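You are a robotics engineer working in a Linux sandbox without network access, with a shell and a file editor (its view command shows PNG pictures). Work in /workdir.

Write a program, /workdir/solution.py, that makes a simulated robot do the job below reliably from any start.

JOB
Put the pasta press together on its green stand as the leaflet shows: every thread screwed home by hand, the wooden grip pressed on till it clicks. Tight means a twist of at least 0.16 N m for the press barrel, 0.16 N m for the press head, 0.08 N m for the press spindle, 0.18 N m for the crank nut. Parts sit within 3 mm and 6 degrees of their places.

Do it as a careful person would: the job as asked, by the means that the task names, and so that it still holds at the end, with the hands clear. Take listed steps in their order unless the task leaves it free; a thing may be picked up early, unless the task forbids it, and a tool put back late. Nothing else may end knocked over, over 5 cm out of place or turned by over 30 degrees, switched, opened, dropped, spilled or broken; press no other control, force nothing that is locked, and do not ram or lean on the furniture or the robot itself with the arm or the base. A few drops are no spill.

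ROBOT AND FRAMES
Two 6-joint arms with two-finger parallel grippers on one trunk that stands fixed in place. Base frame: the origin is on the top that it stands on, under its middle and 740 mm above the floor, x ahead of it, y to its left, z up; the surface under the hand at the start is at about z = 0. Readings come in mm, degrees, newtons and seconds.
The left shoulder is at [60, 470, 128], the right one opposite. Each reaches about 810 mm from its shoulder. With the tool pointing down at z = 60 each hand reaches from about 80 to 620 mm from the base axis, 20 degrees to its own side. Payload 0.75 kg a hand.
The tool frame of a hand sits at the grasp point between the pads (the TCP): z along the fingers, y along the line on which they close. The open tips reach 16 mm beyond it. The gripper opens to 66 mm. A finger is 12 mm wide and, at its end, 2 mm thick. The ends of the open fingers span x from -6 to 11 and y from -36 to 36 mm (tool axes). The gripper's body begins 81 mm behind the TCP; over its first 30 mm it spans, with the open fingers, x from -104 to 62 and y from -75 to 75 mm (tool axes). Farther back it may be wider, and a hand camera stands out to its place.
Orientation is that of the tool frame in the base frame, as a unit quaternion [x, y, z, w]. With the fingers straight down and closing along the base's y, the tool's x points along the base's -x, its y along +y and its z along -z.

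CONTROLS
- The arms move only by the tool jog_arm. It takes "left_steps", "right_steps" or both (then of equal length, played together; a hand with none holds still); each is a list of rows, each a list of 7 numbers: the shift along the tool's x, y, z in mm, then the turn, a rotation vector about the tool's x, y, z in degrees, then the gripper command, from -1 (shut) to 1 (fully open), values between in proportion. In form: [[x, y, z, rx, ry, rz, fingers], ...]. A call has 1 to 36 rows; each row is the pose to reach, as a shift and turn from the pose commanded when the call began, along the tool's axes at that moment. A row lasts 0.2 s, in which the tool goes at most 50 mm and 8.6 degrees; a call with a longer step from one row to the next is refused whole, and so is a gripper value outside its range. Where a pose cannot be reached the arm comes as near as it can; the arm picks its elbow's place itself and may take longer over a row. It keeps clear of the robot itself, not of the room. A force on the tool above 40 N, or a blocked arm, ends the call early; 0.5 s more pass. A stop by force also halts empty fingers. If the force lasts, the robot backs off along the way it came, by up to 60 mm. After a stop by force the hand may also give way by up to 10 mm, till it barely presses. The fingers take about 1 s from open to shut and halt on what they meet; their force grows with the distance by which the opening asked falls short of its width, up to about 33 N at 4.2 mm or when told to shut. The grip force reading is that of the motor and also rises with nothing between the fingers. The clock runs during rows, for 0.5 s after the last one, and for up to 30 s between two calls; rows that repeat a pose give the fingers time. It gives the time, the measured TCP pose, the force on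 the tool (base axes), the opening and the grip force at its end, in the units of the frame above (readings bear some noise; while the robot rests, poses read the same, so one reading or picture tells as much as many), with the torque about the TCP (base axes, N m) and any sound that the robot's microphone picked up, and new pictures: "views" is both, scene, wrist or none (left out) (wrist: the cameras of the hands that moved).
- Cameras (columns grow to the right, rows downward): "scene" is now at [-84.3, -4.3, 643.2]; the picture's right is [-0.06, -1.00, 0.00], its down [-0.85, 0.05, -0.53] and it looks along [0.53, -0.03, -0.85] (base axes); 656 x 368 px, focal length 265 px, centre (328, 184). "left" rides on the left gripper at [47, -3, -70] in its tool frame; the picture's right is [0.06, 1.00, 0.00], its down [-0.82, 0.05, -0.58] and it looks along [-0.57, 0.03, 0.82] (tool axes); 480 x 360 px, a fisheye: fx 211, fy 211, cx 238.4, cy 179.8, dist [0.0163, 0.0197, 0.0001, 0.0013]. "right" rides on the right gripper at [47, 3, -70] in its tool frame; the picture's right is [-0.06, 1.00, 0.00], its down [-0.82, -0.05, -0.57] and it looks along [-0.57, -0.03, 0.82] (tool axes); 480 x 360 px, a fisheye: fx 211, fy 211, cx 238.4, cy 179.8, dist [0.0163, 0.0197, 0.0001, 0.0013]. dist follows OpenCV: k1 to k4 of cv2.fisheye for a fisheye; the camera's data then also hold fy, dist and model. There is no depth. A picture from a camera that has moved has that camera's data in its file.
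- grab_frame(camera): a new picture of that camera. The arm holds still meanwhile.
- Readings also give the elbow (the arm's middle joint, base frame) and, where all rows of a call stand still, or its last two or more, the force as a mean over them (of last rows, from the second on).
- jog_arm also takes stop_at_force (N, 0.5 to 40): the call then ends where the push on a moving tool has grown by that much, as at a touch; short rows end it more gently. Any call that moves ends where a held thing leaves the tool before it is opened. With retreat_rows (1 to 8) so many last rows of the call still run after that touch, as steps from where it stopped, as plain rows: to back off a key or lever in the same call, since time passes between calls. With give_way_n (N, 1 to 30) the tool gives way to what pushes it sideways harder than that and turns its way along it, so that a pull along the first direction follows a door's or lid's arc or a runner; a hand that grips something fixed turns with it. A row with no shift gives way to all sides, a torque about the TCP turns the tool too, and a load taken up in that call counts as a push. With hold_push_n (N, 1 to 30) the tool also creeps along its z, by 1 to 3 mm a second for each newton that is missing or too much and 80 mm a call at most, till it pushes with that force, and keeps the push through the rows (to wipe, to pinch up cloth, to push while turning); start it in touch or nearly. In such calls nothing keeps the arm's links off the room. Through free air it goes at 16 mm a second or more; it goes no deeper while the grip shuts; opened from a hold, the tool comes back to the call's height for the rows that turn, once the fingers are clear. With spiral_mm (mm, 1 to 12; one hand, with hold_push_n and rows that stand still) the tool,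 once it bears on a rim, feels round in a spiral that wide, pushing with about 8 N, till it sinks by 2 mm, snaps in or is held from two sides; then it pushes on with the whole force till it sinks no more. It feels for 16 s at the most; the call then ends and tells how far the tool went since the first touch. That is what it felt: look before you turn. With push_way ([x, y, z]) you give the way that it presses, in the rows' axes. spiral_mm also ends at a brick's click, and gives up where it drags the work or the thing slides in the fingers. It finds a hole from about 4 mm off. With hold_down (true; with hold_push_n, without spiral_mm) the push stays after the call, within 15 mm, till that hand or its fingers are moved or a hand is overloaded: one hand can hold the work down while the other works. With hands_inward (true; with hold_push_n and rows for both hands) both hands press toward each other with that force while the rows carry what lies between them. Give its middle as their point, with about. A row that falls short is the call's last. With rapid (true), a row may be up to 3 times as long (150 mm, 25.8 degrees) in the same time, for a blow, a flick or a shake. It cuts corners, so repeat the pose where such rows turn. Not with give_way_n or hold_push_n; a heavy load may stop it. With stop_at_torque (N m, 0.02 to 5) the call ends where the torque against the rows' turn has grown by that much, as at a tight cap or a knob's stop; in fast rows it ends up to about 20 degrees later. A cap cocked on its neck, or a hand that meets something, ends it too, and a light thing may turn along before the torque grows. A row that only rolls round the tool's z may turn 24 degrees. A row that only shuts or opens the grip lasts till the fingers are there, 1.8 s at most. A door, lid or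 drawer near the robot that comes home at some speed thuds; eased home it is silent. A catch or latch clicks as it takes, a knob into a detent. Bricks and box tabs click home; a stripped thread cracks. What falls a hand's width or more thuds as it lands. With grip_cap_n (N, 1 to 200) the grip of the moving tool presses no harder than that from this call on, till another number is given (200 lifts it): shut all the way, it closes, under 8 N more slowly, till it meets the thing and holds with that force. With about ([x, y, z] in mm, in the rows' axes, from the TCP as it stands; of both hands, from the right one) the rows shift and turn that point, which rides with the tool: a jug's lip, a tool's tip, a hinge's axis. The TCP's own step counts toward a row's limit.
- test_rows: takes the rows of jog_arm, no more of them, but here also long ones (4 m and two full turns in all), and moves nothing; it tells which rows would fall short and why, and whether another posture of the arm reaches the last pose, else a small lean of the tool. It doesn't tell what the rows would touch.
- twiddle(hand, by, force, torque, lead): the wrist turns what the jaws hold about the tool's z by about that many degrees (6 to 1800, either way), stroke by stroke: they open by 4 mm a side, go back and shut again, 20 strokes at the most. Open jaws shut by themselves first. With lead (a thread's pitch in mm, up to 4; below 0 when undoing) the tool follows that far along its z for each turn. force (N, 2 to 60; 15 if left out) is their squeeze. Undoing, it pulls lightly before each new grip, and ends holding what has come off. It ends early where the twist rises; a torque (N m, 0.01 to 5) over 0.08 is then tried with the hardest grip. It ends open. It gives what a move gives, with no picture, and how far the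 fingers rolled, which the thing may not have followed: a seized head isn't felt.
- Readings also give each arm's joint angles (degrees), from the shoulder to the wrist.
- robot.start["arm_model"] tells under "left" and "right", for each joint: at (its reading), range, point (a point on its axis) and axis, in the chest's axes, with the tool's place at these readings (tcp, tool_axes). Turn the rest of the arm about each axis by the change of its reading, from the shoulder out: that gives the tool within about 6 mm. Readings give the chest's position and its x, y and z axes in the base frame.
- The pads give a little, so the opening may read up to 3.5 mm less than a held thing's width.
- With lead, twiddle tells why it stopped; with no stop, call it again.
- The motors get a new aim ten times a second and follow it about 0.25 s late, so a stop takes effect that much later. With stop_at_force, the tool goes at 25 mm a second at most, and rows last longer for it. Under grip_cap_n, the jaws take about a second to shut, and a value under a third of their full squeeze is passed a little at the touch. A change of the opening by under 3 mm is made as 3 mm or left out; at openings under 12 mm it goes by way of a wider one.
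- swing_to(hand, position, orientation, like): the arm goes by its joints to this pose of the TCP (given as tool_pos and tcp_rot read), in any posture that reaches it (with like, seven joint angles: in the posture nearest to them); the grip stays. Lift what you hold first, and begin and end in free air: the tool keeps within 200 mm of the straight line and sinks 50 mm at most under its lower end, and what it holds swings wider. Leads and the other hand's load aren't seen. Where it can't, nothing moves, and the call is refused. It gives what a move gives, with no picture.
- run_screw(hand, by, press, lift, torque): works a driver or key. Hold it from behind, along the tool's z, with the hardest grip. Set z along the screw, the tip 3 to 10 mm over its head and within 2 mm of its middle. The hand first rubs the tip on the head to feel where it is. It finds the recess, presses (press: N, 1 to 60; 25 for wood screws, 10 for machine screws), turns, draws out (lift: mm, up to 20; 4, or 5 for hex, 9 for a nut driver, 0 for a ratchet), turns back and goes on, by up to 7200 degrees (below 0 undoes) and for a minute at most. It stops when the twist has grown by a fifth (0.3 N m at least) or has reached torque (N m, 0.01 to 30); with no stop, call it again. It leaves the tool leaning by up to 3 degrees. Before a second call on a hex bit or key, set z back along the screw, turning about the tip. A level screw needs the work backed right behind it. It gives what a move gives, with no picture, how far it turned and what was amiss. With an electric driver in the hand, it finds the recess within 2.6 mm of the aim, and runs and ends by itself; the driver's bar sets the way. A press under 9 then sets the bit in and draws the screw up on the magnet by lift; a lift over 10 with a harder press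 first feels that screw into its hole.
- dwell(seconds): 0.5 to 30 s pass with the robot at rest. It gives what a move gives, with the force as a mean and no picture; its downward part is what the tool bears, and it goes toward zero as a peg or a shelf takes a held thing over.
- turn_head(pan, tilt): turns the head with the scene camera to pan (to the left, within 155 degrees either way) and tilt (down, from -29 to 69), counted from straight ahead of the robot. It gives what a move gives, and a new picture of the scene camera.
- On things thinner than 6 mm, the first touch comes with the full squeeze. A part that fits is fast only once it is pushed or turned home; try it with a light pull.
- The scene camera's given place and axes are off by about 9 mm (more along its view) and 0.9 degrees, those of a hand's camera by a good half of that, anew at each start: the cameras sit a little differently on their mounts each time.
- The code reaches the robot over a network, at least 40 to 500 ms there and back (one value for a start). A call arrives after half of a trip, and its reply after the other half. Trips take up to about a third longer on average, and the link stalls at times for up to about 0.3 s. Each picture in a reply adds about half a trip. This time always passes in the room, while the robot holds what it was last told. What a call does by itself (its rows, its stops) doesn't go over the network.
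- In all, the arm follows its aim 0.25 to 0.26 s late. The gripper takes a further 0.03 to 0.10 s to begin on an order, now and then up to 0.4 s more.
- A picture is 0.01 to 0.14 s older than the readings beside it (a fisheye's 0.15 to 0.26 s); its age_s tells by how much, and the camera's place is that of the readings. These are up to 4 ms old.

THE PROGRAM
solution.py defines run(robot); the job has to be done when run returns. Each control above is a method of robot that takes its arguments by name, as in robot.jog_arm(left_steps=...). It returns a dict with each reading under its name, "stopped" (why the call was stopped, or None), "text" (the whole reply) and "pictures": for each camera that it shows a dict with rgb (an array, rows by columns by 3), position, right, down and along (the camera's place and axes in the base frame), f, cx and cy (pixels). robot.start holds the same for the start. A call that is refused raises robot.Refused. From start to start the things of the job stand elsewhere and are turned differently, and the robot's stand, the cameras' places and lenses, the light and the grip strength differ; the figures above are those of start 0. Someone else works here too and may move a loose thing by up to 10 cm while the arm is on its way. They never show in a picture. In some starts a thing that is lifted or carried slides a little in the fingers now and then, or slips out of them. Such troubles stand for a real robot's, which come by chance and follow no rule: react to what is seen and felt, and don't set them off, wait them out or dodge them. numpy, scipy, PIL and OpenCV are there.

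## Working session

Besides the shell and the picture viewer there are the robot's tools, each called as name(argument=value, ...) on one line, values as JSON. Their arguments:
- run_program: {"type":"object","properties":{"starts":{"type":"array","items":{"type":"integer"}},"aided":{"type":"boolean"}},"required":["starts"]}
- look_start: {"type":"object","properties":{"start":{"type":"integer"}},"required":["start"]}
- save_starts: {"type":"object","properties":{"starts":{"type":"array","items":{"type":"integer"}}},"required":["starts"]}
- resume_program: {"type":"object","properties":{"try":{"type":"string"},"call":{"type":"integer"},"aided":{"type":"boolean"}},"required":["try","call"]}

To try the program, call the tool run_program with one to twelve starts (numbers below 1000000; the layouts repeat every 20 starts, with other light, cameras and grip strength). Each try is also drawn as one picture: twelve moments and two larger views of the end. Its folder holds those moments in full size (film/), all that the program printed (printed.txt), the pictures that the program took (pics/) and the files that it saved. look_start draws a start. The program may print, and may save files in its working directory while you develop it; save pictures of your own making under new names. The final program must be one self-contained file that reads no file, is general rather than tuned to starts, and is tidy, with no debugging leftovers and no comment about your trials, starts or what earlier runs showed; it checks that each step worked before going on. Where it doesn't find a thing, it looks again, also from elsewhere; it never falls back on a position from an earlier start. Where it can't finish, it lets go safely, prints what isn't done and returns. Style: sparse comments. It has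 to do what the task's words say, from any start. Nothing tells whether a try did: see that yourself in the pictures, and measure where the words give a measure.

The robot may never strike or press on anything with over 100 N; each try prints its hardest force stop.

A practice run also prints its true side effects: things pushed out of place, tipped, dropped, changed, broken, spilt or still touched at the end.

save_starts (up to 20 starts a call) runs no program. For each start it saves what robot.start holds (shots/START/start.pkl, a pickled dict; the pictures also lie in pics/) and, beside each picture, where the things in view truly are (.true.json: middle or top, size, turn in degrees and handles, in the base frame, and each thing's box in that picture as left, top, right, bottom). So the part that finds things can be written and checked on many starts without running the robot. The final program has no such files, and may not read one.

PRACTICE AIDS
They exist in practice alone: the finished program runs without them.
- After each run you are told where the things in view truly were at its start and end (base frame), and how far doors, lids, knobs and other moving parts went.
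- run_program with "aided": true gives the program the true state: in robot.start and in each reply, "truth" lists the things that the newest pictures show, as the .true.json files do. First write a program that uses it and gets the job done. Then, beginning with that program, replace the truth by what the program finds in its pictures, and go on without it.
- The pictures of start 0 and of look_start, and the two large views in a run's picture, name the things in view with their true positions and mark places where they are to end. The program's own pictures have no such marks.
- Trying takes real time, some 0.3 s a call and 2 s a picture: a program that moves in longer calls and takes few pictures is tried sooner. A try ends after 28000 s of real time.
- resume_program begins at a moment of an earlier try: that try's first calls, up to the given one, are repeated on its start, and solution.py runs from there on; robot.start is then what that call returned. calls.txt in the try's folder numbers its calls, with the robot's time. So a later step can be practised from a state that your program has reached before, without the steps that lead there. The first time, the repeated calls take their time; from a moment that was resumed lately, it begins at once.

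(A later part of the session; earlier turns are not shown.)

View /workdir/v/a.png

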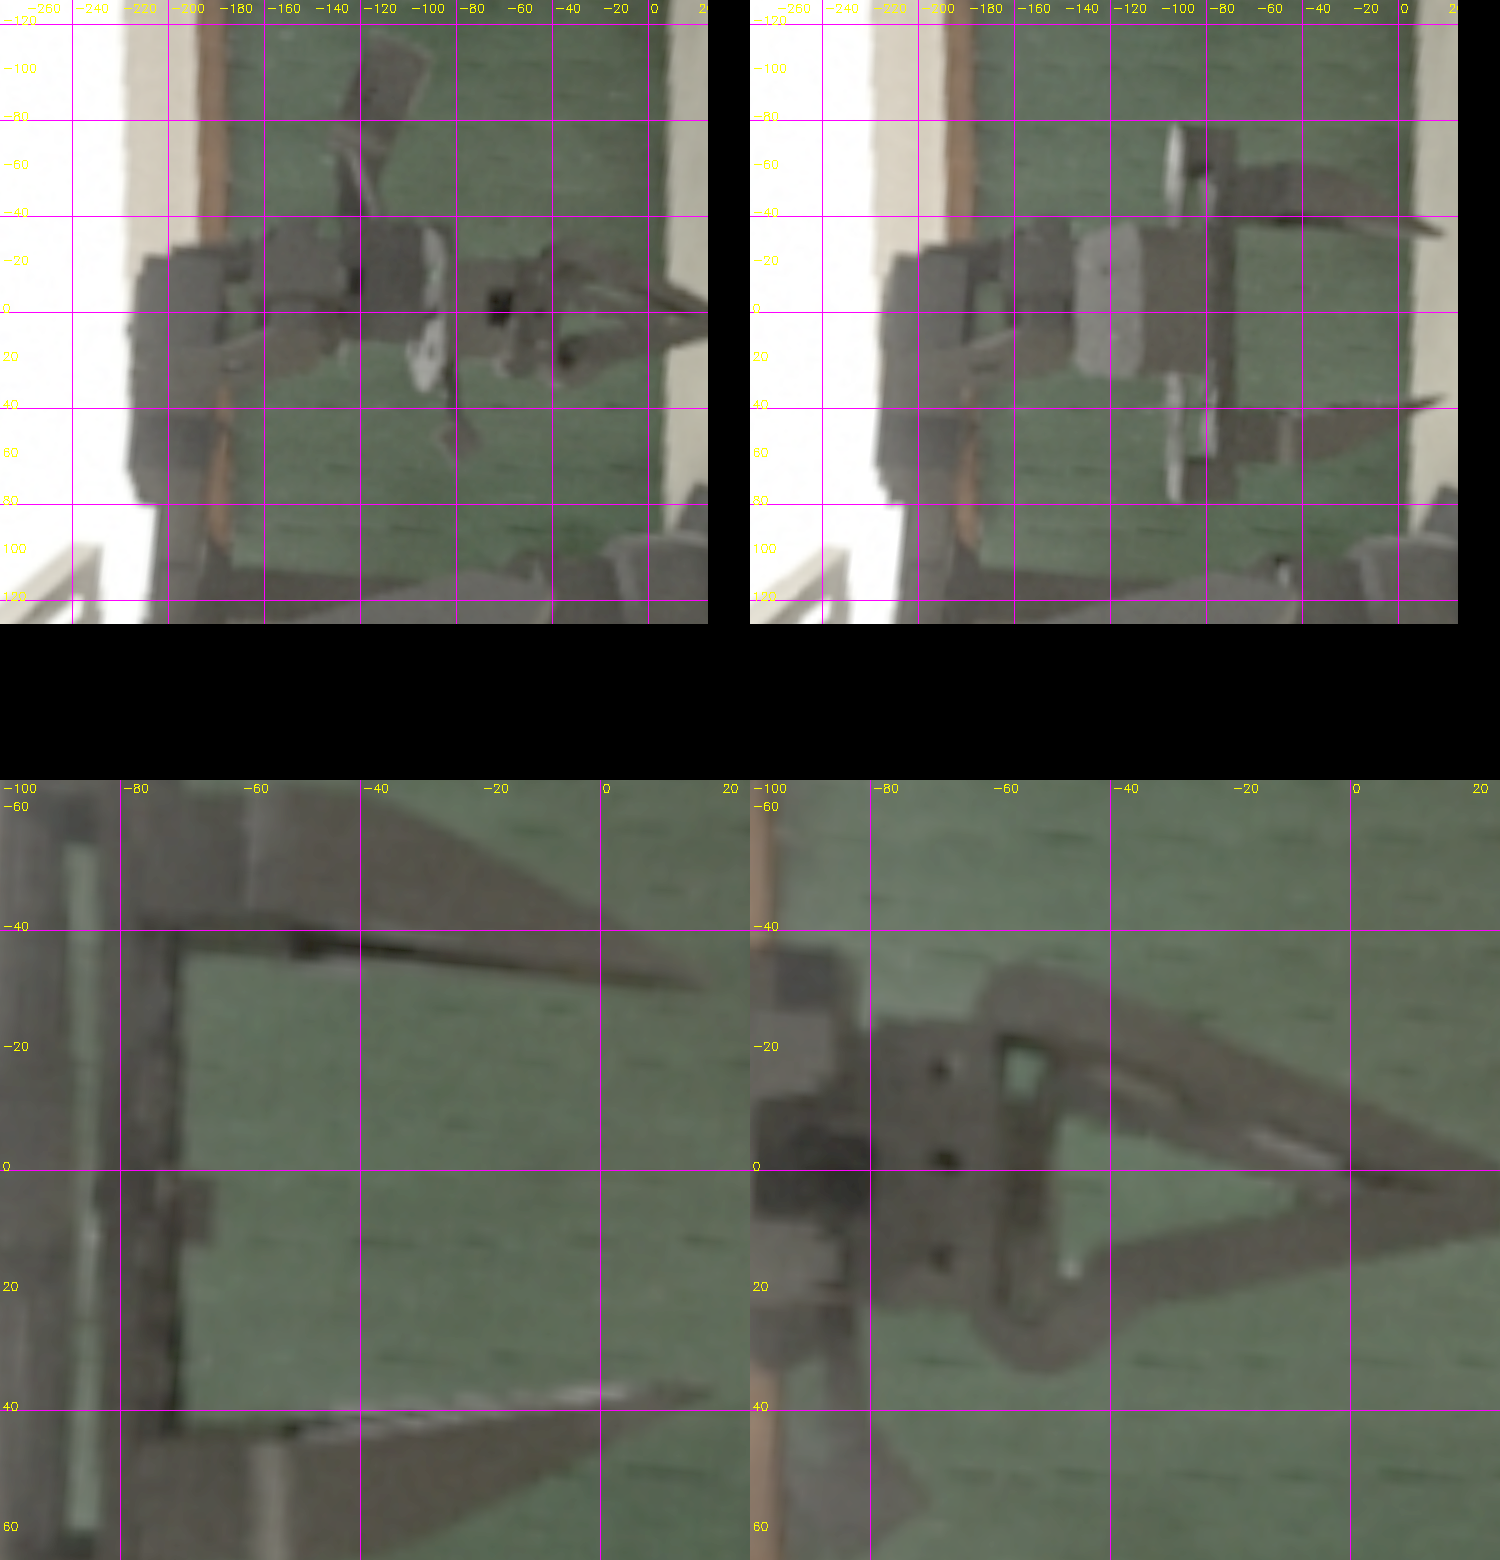

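```bash
cd /workdir; ls; ls dev runs
```

```text
dev
pics
runs
shots
solution.py
start0
v
dev:
__pycache__
arm0.py
ba.py
boot.py
data0.pkl
data1.pkl
data2.pkl
data3.pkl
kin.py
logger.py
models0.py
sheet.py
t1.py
t2.py
t3.py
t4.py
t5.py
t6.py
t7.py
t8.py
t9.py
vis0.py

runs:
002_start1
003_start0
004_start0
005_start0
006_start2
006_start4
006_start9
007_start2
008_start2
009_start9
```

```bash
cd /workdir/dev; cat kin.py arm0.py logger.py sheet.py
```

```text
import numpy as np
from scipy.spatial.transform import Rotation as Rot

UPPER, FORE, HAND, BEND = 305.94, 300.0, 199.75, np.radians(11.31)
SIDE = {'left': 1.0, 'right': -1.0}
LOW = np.radians([-175, -104, 2, -175, -105, -175])
HIGH = np.radians([175, 70, 178, 175, 126, 175])

def rx(a):
    c, s = np.cos(a), np.sin(a)
    return np.array([[1, 0, 0], [0, c, -s], [0, s, c]])
def ry(a):
    c, s = np.cos(a), np.sin(a)
    return np.array([[c, 0, s], [0, 1, 0], [-s, 0, c]])
def rz(a):
    c, s = np.cos(a), np.sin(a)
    return np.array([[c, -s, 0], [s, c, 0], [0, 0, 1]])
def shoulder(hand):
    return np.array([60.0, 470.0 * SIDE[hand], 128.0])
def fk(hand, q, full=False):
    m = -SIDE[hand]
    R1 = rz(m * q[0])
    s = shoulder(hand)
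    e = s + R1 @ ry(q[1] + BEND)[:, 2] * UPPER
    R3 = R1 @ ry(q[1] + q[2])
    w = e + R3[:, 2] * FORE
    R4 = R3 @ rz(m * q[3])
    R = R4 @ ry(q[4]) @ rz(m * q[5])
    p = w + R[:, 2] * HAND
    if full:
        return p, R, np.array([s, s, e, e, w, w]), np.array([[0, 0, m], R1[:, 1], R1[:, 1], m * R3[:, 2], R4[:, 1], m * R[:, 2]])
    return p, R
def ik(hand, p, R, flip=False):
    m = -SIDE[hand]
    d = p - R[:, 2] * HAND - shoulder(hand)
    r, L = np.hypot(d[0], d[1]), np.linalg.norm(d)
    c = (L * L - UPPER ** 2 - FORE ** 2) / (2 * UPPER * FORE)
    if abs(c) > 1:
        return None
    b = np.arccos(c)
    a = np.arctan2(r, d[2]) - np.arctan2(FORE * np.sin(b), UPPER + FORE * c)
    az = np.arctan2(d[1], d[0])
    M = (rz(az) @ ry(a + b)).T @ R
    s = -1 if flip else 1
    return np.array([m * az, a - BEND, b + BEND, m * np.arctan2(s * M[1, 2], s * M[0, 2]), s * np.arccos(np.clip(M[2, 2], -1, 1)),
                     m * np.arctan2(s * M[2, 1], -s * M[2, 0])])
def down(yaw=0, tilt=0):
    return rz(np.radians(yaw)) @ ry(np.radians(180 - tilt))
def joints(r, hand):
    return np.radians(np.array(r[hand + '_joint angles'])[[0, 1, 3, 4, 5, 6]])
def pose(r, hand):
    return np.array(r[hand + '_tool_pos']), Rot.from_quat(r[hand + '_tcp_rot']).as_matrix()

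class Cam:
    def __init__(self, pic):
        self.rgb = pic['rgb']
        self.p = np.array(pic['position'], float)
        self.R = Rot.from_matrix(np.array([pic['right'], pic['down'], pic['along']], float).T).as_matrix()
        self.f = np.array([pic['f'], pic.get('fy', pic['f'])])
        self.c = np.array([pic['cx'], pic['cy']])
        self.k = np.array(pic['dist']) if pic.get('model') == 'fisheye' else None
    def project(self, X):
        v = (np.asarray(X, float) - self.p) @ self.R
        if self.k is None:
            return v[..., :2] / v[..., 2:] * self.f + self.c
        r = np.maximum(np.hypot(v[..., 0], v[..., 1]), 1e-9)
        t = np.arctan2(r, v[..., 2]); t2 = t * t; k = self.k
        return v[..., :2] * (t * (1 + t2 * (k[0] + t2 * (k[1] + t2 * (k[2] + t2 * k[3])))) / r)[..., None] * self.f + self.c
    def ray(self, uv):
        m = (np.asarray(uv, float) - self.c) / self.f
        if self.k is None:
            v = np.concatenate([m, np.ones_like(m[..., :1])], -1)
            v /= np.linalg.norm(v, axis=-1, keepdims=True)
        else:
            d = np.maximum(np.hypot(m[..., 0], m[..., 1]), 1e-9); t = d.copy(); k = self.k
            for _ in range(8):
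                t2 = t * t
                t = t - (t * (1 + t2 * (k[0] + t2 * (k[1] + t2 * (k[2] + t2 * k[3])))) - d) / (1 + t2 * (3 * k[0] + t2 * (5 * k[1] + t2 * (7 * k[2] + 9 * t2 * k[3]))))
            v = np.concatenate([m * (np.sin(t) / d)[..., None], np.cos(t)[..., None]], -1)
        return v @ self.R.T
    def hit(self, uv, z):
        v = self.ray(uv)
        return self.p + v * ((z - self.p[2]) / v[..., 2:])
from kin import *
class Arm:
    def __init__(self, robot, hand):
        self.robot, self.hand, self.grip = robot, hand, 1.0
        self.r = robot.start
        self.p, self.R = pose(self.r, hand)
    def swing(self, p, R):
        q = ik(self.hand, np.array(p, float), R)
        self.r = self.robot.swing_to(hand=self.hand, position=[float(x) for x in p], orientation=[float(x) for x in Rot.from_matrix(R).as_quat()],
                           like=[float(x) for x in np.insert(np.degrees(q), 2, 0)])
        self.p, self.R = np.array(p, float), R
    def rows(self, poses, **kw):
        for i in range(0, len(poses), 36):
            part = poses[i:i + 36]
            rows = [[float(x) for x in (*(self.R.T @ (p - self.p)), *np.degrees(Rot.from_matrix(self.R.T @ R).as_rotvec()), self.grip)] for p, R in part]
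            self.robot.extra = dict(hand=self.hand, cmd=part[-1])
            self.r = self.robot.jog_arm(**{self.hand + '_steps': rows}, **kw)
            self.p, self.R = part[-1]
            if self.r['stopped']:
                print('stopped', self.robot.tag, self.r['stopped']); break
        return self.r
    def line(self, p, R=None, step=30, turn=7, hold=0, **kw):
        p = np.array(p, float); R = self.R if R is None else R
        w = Rot.from_matrix(self.R.T @ R).as_rotvec()
        n = int(max(np.linalg.norm(p - self.p) / step, np.degrees(np.linalg.norm(w)) / turn)) + 1
        return self.rows([(self.p + (p - self.p) * t, self.R @ Rot.from_rotvec(w * t).as_matrix()) for t in np.arange(1, n + 1) / n] + [(p, R)] * hold, **kw)
    def joint(self, p, R, **kw):
        q0, q1 = ik(self.hand, self.p, self.R), ik(self.hand, np.array(p, float), R)
        n = 1
        while True:
            P = [fk(self.hand, q0 + (q1 - q0) * t) for t in np.arange(n + 1) / n]
            if all(np.linalg.norm(a[0] - b[0]) < 35 and np.degrees(Rot.from_matrix(a[1].T @ b[1]).magnitude()) < 8 for a, b in zip(P, P[1:])): break
            n += 1
        return self.rows(P[1:], **kw)
import pickle
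class Log:
    def __init__(self, robot):
        self._r = robot; self.start = robot.start; self.Refused = robot.Refused
        self._f = open('log.pkl', 'wb'); self.n = 0; self.tag = ''; self.extra = None
        self._put('start', {}, robot.start)
    def _put(self, name, kw, r):
        pickle.dump((name, dict(kw, extra=self.extra), r, self.tag), self._f); self._f.flush()
    def __getattr__(self, name):
        def call(**kw):
            try:
                r = getattr(self._r, name)(**kw)
            except self._r.Refused as e:
                self._put(name, kw, {'refused': str(e)}); raise
            self.n += 1
            self._put(name, kw, r)
            return r
        return call
def load(d):
    import glob
    if isinstance(d, int): d = sorted(glob.glob(f'/workdir/runs/{d:03d}_*'))[0]
    out = []
    with open(d + '/log.pkl', 'rb') as f:
        while True:
            try: out.append(pickle.load(f))
            except EOFError: return out
import sys; sys.path.insert(0,'/workdir/dev')
from logger import load
import cv2, numpy as np
def sheet(ims, cols, path='/workdir/v/a.png'):
    h=max(i.shape[0] for i in ims); w=max(i.shape[1] for i in ims)
    ims=[np.pad(i,((0,h-i.shape[0]),(0,w-i.shape[1]),(0,0))) for i in ims]
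    while len(ims)%cols: ims.append(ims[0]*0)
    cv2.imwrite(path,np.vstack([np.hstack(ims[i:i+cols]) for i in range(0,len(ims),cols)])[:,:,::-1])
def label(im,t):
    im=np.ascontiguousarray(im); cv2.putText(im,str(t),(4,16),0,0.5,(255,0,255),1,cv2.LINE_AA); return im
if __name__=='__main__':
    import argparse
    a=argparse.ArgumentParser(); a.add_argument('run',type=int); a.add_argument('-r',default='1:9999'); a.add_argument('-c',default='0,0,480,360')
    a.add_argument('-s',type=float,default=1); a.add_argument('-n',type=int,default=4); a.add_argument('-t',default=''); a.add_argument('-i',default=''); a.add_argument('-cam',default='')
    a=a.parse_args(); lo,hi=map(int,a.r.split(':')); x0,y0,x1,y1=map(int,a.c.split(',')); ims=[]
    for i,(n,kw,r,tag) in enumerate(load(a.run)):
        if lo<=i<=hi and a.t in tag and (not a.i or str(i) in a.i.split(',')):
            for c,p in (r.get('pictures') or {}).items():
                if a.cam and c!=a.cam: continue
                im=cv2.resize(p['rgb'][y0:y1,x0:x1][::-1,::-1],None,fx=a.s,fy=a.s,interpolation=cv2.INTER_CUBIC)
                ims.append(label(im,f'{i} {c[0]} {tag}'))
    print(len(ims)); sheet(ims,a.n)
```

```bash
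cd /workdir/dev; cat vis0.py models0.py
```

```text
import cv2
from scipy.spatial import ConvexHull
from kin import *

def unit(v):
    return v / np.maximum(np.linalg.norm(v, axis=-1, keepdims=True), 1e-9)
def frame(p=(0, 0, 0), R=np.eye(3)):
    T = np.eye(4); T[:3, :3] = R; T[:3, 3] = p
    return T
def inv(T):
    return frame(-T[:3, :3].T @ T[:3, 3], T[:3, :3].T)
def carry(T, X):
    return np.asarray(X, float) @ T[:3, :3].T + T[:3, 3]
def twist(x):
    return frame(x[:3], Rot.from_rotvec(x[3:6]).as_matrix())
def untwist(T):
    return np.concatenate([T[:3, 3], Rot.from_matrix(T[:3, :3]).as_rotvec()])

class Hull:
    def __init__(self, corners):
        V = np.array(corners, float); h = ConvexHull(V); N = h.equations[:, :3]
        self.planes = np.unique(h.equations.round(6), axis=0)
        self.edges = []
        for i, near in enumerate(h.neighbors):
            for k, j in enumerate(near):
                if j > i and N[i] @ N[j] < 0.999:
                    a, b = V[np.delete(h.simplices[i], k)]
                    self.edges.append((a, b, N[i], N[j]))
    def enter(self, c, D):
        rate, gap = D @ self.planes[:, :3].T, -(self.planes[:, :3] @ c + self.planes[:, 3])
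        t = gap / np.where(np.abs(rate) < 1e-9, 1e-9, rate)
        a, b = np.where(rate < 0, t, 0).max(1), np.where(rate >= 0, t, np.inf).min(1)
        return np.where(a <= b, a, np.inf)
    def outline(self, c, step):
        for a, b, m, n in self.edges:
            if (m @ (c - a) > 0) != (n @ (c - a) > 0):
                yield stretch(a, b, m + n, step)

def stretch(a, b, out, step):
    n = max(1, int(np.linalg.norm(b - a) / step))
    return a + (b - a) * ((np.arange(n) + 0.5) / n)[:, None], np.tile(unit(b - a), (n, 1)), np.tile(out, (n, 1))
def circle(x, y, r, z, step):
    a = np.linspace(0, 2 * np.pi, max(10, int(2 * np.pi * r / step)), endpoint=False)
    out = np.stack([np.cos(a), np.sin(a), 0 * a], 1)
    return out * r + [x, y, z], np.cross([0, 0, 1], out), out

class Cone:
    def __init__(self, r0, z0, r1, z1, x=0, y=0):
        self.r0, self.z0, self.r1, self.z1, self.x, self.y = r0, z0, r1, z1, x, y
        self.k = (r1 - r0) / (z1 - z0)
    def enter(self, c, D):
        dz = np.where(np.abs(D[:, 2]) < 1e-9, 1e-9, D[:, 2])
        ta, tb = np.sort([(self.z0 - c[2]) / dz, (self.z1 - c[2]) / dz], axis=0)
        ta = np.maximum(ta, 0)
        x, y, r = c[0] - self.x, c[1] - self.y, self.r0 + self.k * (c[2] - self.z0)
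        A = D[:, 0] ** 2 + D[:, 1] ** 2 - (self.k * dz) ** 2 + 1e-12
        B = x * D[:, 0] + y * D[:, 1] - r * self.k * dz
        C = x * x + y * y - r * r
        disc = B * B - A * C
        t = np.where(A * ta * ta + 2 * B * ta + C <= 0, ta, np.where(disc >= 0, (-B - np.sqrt(np.abs(disc))) / A, np.inf))
        return np.where((t >= ta) & (t <= tb), t, np.inf)
    def outline(self, c, step):
        for r, z, cap in ((self.r0, self.z0, -1), (self.r1, self.z1, 1)):
            X, T, out = circle(self.x, self.y, r, z, step)
            side = unit(out - [0, 0, self.k])
            keep = (((c - X) * side).sum(1) > 0) != (cap * (c[2] - z) > 0)
            yield X[keep], T[keep], side[keep] + [0, 0, cap]
        x, y = c[0] - self.x, c[1] - self.y
        q = (self.r0 + self.k * (c[2] - self.z0)) / max(np.hypot(x, y), 1e-9)
        if abs(q) < 1:
            for a in np.arctan2(y, x) + np.arccos(q) * np.array([-1, 1]):
                out = np.array([np.cos(a), np.sin(a), 0])
                yield stretch(out * self.r0 + [self.x, self.y, self.z0], out * self.r1 + [self.x, self.y, self.z1], out - [0, 0, self.k], step)

def turned(*profile):
    return [Cone(*a, *b) for a, b in zip(profile, profile[1:]) if b[1] > a[1]]
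def box(x0, x1, y0, y1, z0, z1):
    return Hull([(x, y, z) for x in (x0, x1) for y in (y0, y1) for z in (z0, z1)])

class Shape:
    def __init__(self, pieces, rings=(), lines=(), blind=()):
        self.pieces, self.rings, self.lines, self.blind = pieces, rings, lines, list(blind)
    def enter(self, c, D):
        return np.min([p.enter(c, D) for p in self.pieces + self.blind], axis=0)
    def outline(self, c, step):
        rim = [s for p in self.pieces for s in p.outline(c, step)]
        marks = [circle(*r, step) for r in self.rings] + [stretch(np.array(a, float), np.array(b, float), np.array(o, float), step) for a, b, o in self.lines]
        X, T, out = (np.concatenate(a) for a in zip(*rim, *marks))
        mark = np.arange(len(X)) >= sum(len(s[0]) for s in rim)
        O = unit(np.cross(X - c, T)); O *= np.sign((O * out).sum(1))[:, None]
        far = np.linalg.norm(X - c, axis=1)
        t = self.enter(c, unit(X + np.where(mark[:, None], 0, 0.4) * O - c))
        keep = np.where(mark, t > far - 1, t > far + 8)
        return X[keep], T[keep], O[keep], np.isinf(t[keep])

def sample(img, uv):
    uv = np.asarray(uv, np.float32)
    flat = uv.reshape(len(uv), -1, 2)
    return cv2.remap(img, flat[..., 0], flat[..., 1], cv2.INTER_LINEAR, borderMode=cv2.BORDER_REPLICATE).reshape(*uv.shape[:-1], -1)

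def features(rgb):
    f = rgb.astype(np.float32) / 130
    return np.dstack([f.mean(2), 1.6 * (f[..., 0] - f[..., 1]), 1.6 * ((f[..., 0] + f[..., 1]) / 2 - f[..., 2])])

def contour(cam, shape, T, others=(), px=4.0):
    c = carry(inv(T), cam.p)
    X, Tn, O, outer = shape.outline(c, px * np.linalg.norm(c) / cam.f[0])
    W, Tw, Ow = carry(T, X), Tn @ T[:3, :3].T, O @ T[:3, :3].T
    u = cam.project(W)
    keep = (u > 3).all(1) & (u < np.array(cam.rgb.shape[1::-1]) - 4).all(1) & (np.linalg.norm(u - cam.c, axis=1) < 228)
    far = np.linalg.norm(W - cam.p, axis=1)
    for s, Ts in others:
        D = unit(W + Ow - cam.p) @ Ts[:3, :3]
        keep &= s.enter(carry(inv(Ts), cam.p), D) > far + 2
    W, Tw, Ow, u, outer = W[keep], Tw[keep], Ow[keep], u[keep], outer[keep]
    t = unit(cam.project(W + 0.1 * Tw) - u)
    n = t[:, ::-1] * [1, -1]
    gain = ((cam.project(W + 0.1 * Ow) - u) * n).sum(1) * 10
    n *= np.sign(gain)[:, None]
    return W, Ow * np.abs(gain)[:, None], u, n, outer

def edges(feat, u, n, reach):
    s = np.arange(-reach - 1, reach + 1.01, 0.5)
    t = n[:, ::-1] * [1, -1]
    uv = u[:, None, None] + s[:, None, None] * n[:, None, None] + np.array([-1.3, 0, 1.3])[:, None] * t[:, None, None]
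    f = sample(feat, uv).mean(2)
    g = np.linalg.norm(f[:, 3:-1] - f[:, 1:-3], axis=2)
    return s[2:-2], g

def peaks(s, g):
    a, b, c = g[:, :-2], g[:, 1:-1], g[:, 2:]
    top = (b >= a) & (b > c)
    pos = s[1:-1] + 0.25 * np.clip((c - a) / np.maximum(2 * b - a - c, 1e-6), -1, 1)
    w = np.where(top, b ** 2 / (b ** 2 + 0.05 ** 2) * np.clip(b / g.max(1, keepdims=True).clip(1e-6), 0, 1) ** 1, 0)
    return pos, w

def settle(J, pos, w, prior, x0, widths):
    x = np.zeros(J.shape[1])
    for sd in widths:
        d = pos - (J @ x)[:, None]
        p = w * np.exp(-0.5 * (d / sd) ** 2)
        tot = p.sum(1)
        wt = tot / (tot + 0.08)
        res = (p * pos).sum(1) / np.maximum(tot, 1e-9)
        H = (J.T * wt) @ J / sd ** 2
        x = np.linalg.solve(H + prior, (J.T * wt) @ res / sd ** 2 - prior @ x0)
    return x, H, wt, res

def draw(cam, items, s=2):
    im = cv2.resize(cam.rgb, None, fx=s, fy=s, interpolation=cv2.INTER_CUBIC)
    for u, col in items:
        for p in u:
            cv2.circle(im, tuple(np.round(((p + 0.5) * s - 0.5) * 16).astype(int)), 12, col, -1, cv2.LINE_AA, 4)
    return im
from vis0 import *
DIM = dict(
 die=dict(r=21, h=16, c=0.7), piston=dict(r=19, h=62, c=1.0), nut=dict(r=13, h=14, c=1, hole=4.5), holder=dict(r=32, h=32, c=1, hole=7.5),
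 head=dict(r=29, z1=18, r2=25, z2=22, rb=13, h=34, hole=7.5, c=0.7),
 barrel=dict(r=30, z1=16, z2=30, r2=23.5, z3=58, r3=24, z4=90, r4=23, h=105),
 grip=dict(r0=9, z1=15, r1=10, z2=34, r2=12.5, z3=45, r3=12, r4=7, h=52),
 spindle=dict(r0=7, z1=36, r1=12.5, z2=56, sq=6.5, z3=68, r3=4, h=84),
 crank=dict(r=15, h=13, w=10, t=12, L=88, px=78, pr=4, ph=34, sq=6.5),
 stand=dict(a=58, b=83, t=8, bx=47, by=72, bz=10, br=6, rr=25, rz=88, ri=17, dz=76, dr=40, d0=62, lx=20, ly0=54, ly1=70, lz=78))
def build(k, d):
    g = type('D', (), d)
    if k in ('die', 'piston'): return Shape(turned((g.r, 0), (g.r, g.h - g.c), (g.r - g.c, g.h)))
    if k in ('nut', 'holder'): return Shape(turned((g.r - g.c, 0), (g.r, g.c), (g.r, g.h - g.c), (g.r - g.c, g.h)), rings=[(0, 0, g.hole, g.h)])
    if k == 'head': return Shape(turned((g.r - g.c, 0), (g.r, g.c), (g.r, g.z1), (g.r2, g.z2), (g.rb, g.z2), (g.rb, g.h)), rings=[(0, 0, g.hole, g.h)])
    if k == 'barrel': return Shape(turned((g.r, 0), (g.r, g.z1), (g.r2, g.z2), (g.r2, g.z3), (g.r3, g.z3), (g.r3, g.z4), (g.r4, g.z4), (g.r4, g.h)))
    if k == 'grip': return Shape(turned((g.r0, 0), (g.r1, g.z1), (g.r2, g.z2), (g.r3, g.z3), (g.r4, g.h)))
    if k == 'spindle': return Shape(turned((g.r0, 0), (g.r0, g.z1), (g.r1, g.z1), (g.r1, g.z2), (g.r3, g.z2), (g.r3, g.h)), blind=[Cone(g.sq * 1.4, g.z2, g.sq * 1.4, g.z3)])
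    if k == 'crank':
        s = g.sq
        return Shape([Cone(g.r, 0, g.r, g.h), box(0, g.L, -g.w, g.w, 0, g.t), Cone(g.pr, g.t, g.pr, g.ph, x=g.px)],
                     lines=[((s, -s, g.h), (s, s, g.h), (1, 0, 0)), ((-s, -s, g.h), (-s, s, g.h), (-1, 0, 0)), ((-s, s, g.h), (s, s, g.h), (0, 1, 0)), ((-s, -s, g.h), (s, -s, g.h), (0, -1, 0))])
    if k == 'stand':
        return Shape([box(-g.a, g.a, -g.b, g.b, 0, g.t), Cone(g.rr, g.dz, g.rr, g.rz), Cone(g.dr, g.d0, g.dr, g.dz), box(-g.lx, g.lx, g.ly0, g.ly1, g.t, g.lz), box(-g.lx, g.lx, -g.ly1, -g.ly0, g.t, g.lz)],
                     rings=[(x * g.bx, y * g.by, g.br, g.bz) for x in (-1, 1) for y in (-1, 1)], blind=[box(-15, 15, -60, 60, g.d0, g.dz)])
NAME = {'spaghetti die': 'die', 'blue piston': 'piston', 'press crank': 'crank', 'press barrel': 'barrel', 'press head': 'head', 'crank nut': 'nut',
        'wooden crank grip': 'grip', 'spindle holder': 'holder', 'press spindle': 'spindle'}
MID = dict(die=(0, 0, 8), piston=(0, 0, 31), crank=(36.5, 0, 17), barrel=(0, 0, 52.5), head=(0, 0, 17), nut=(0, 0, 7), grip=(0, 0, 26), holder=(0, 0, 16), spindle=(0, 0, 42))
def true_pose(t):
    k = NAME[t['name']]
    R = rz(np.radians(t['yaw'])) @ ry(np.radians(t['tilt'] if k != 'grip' else -t['tilt']))
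    return frame(np.array(t['centre']) - R @ MID[k], R)
```

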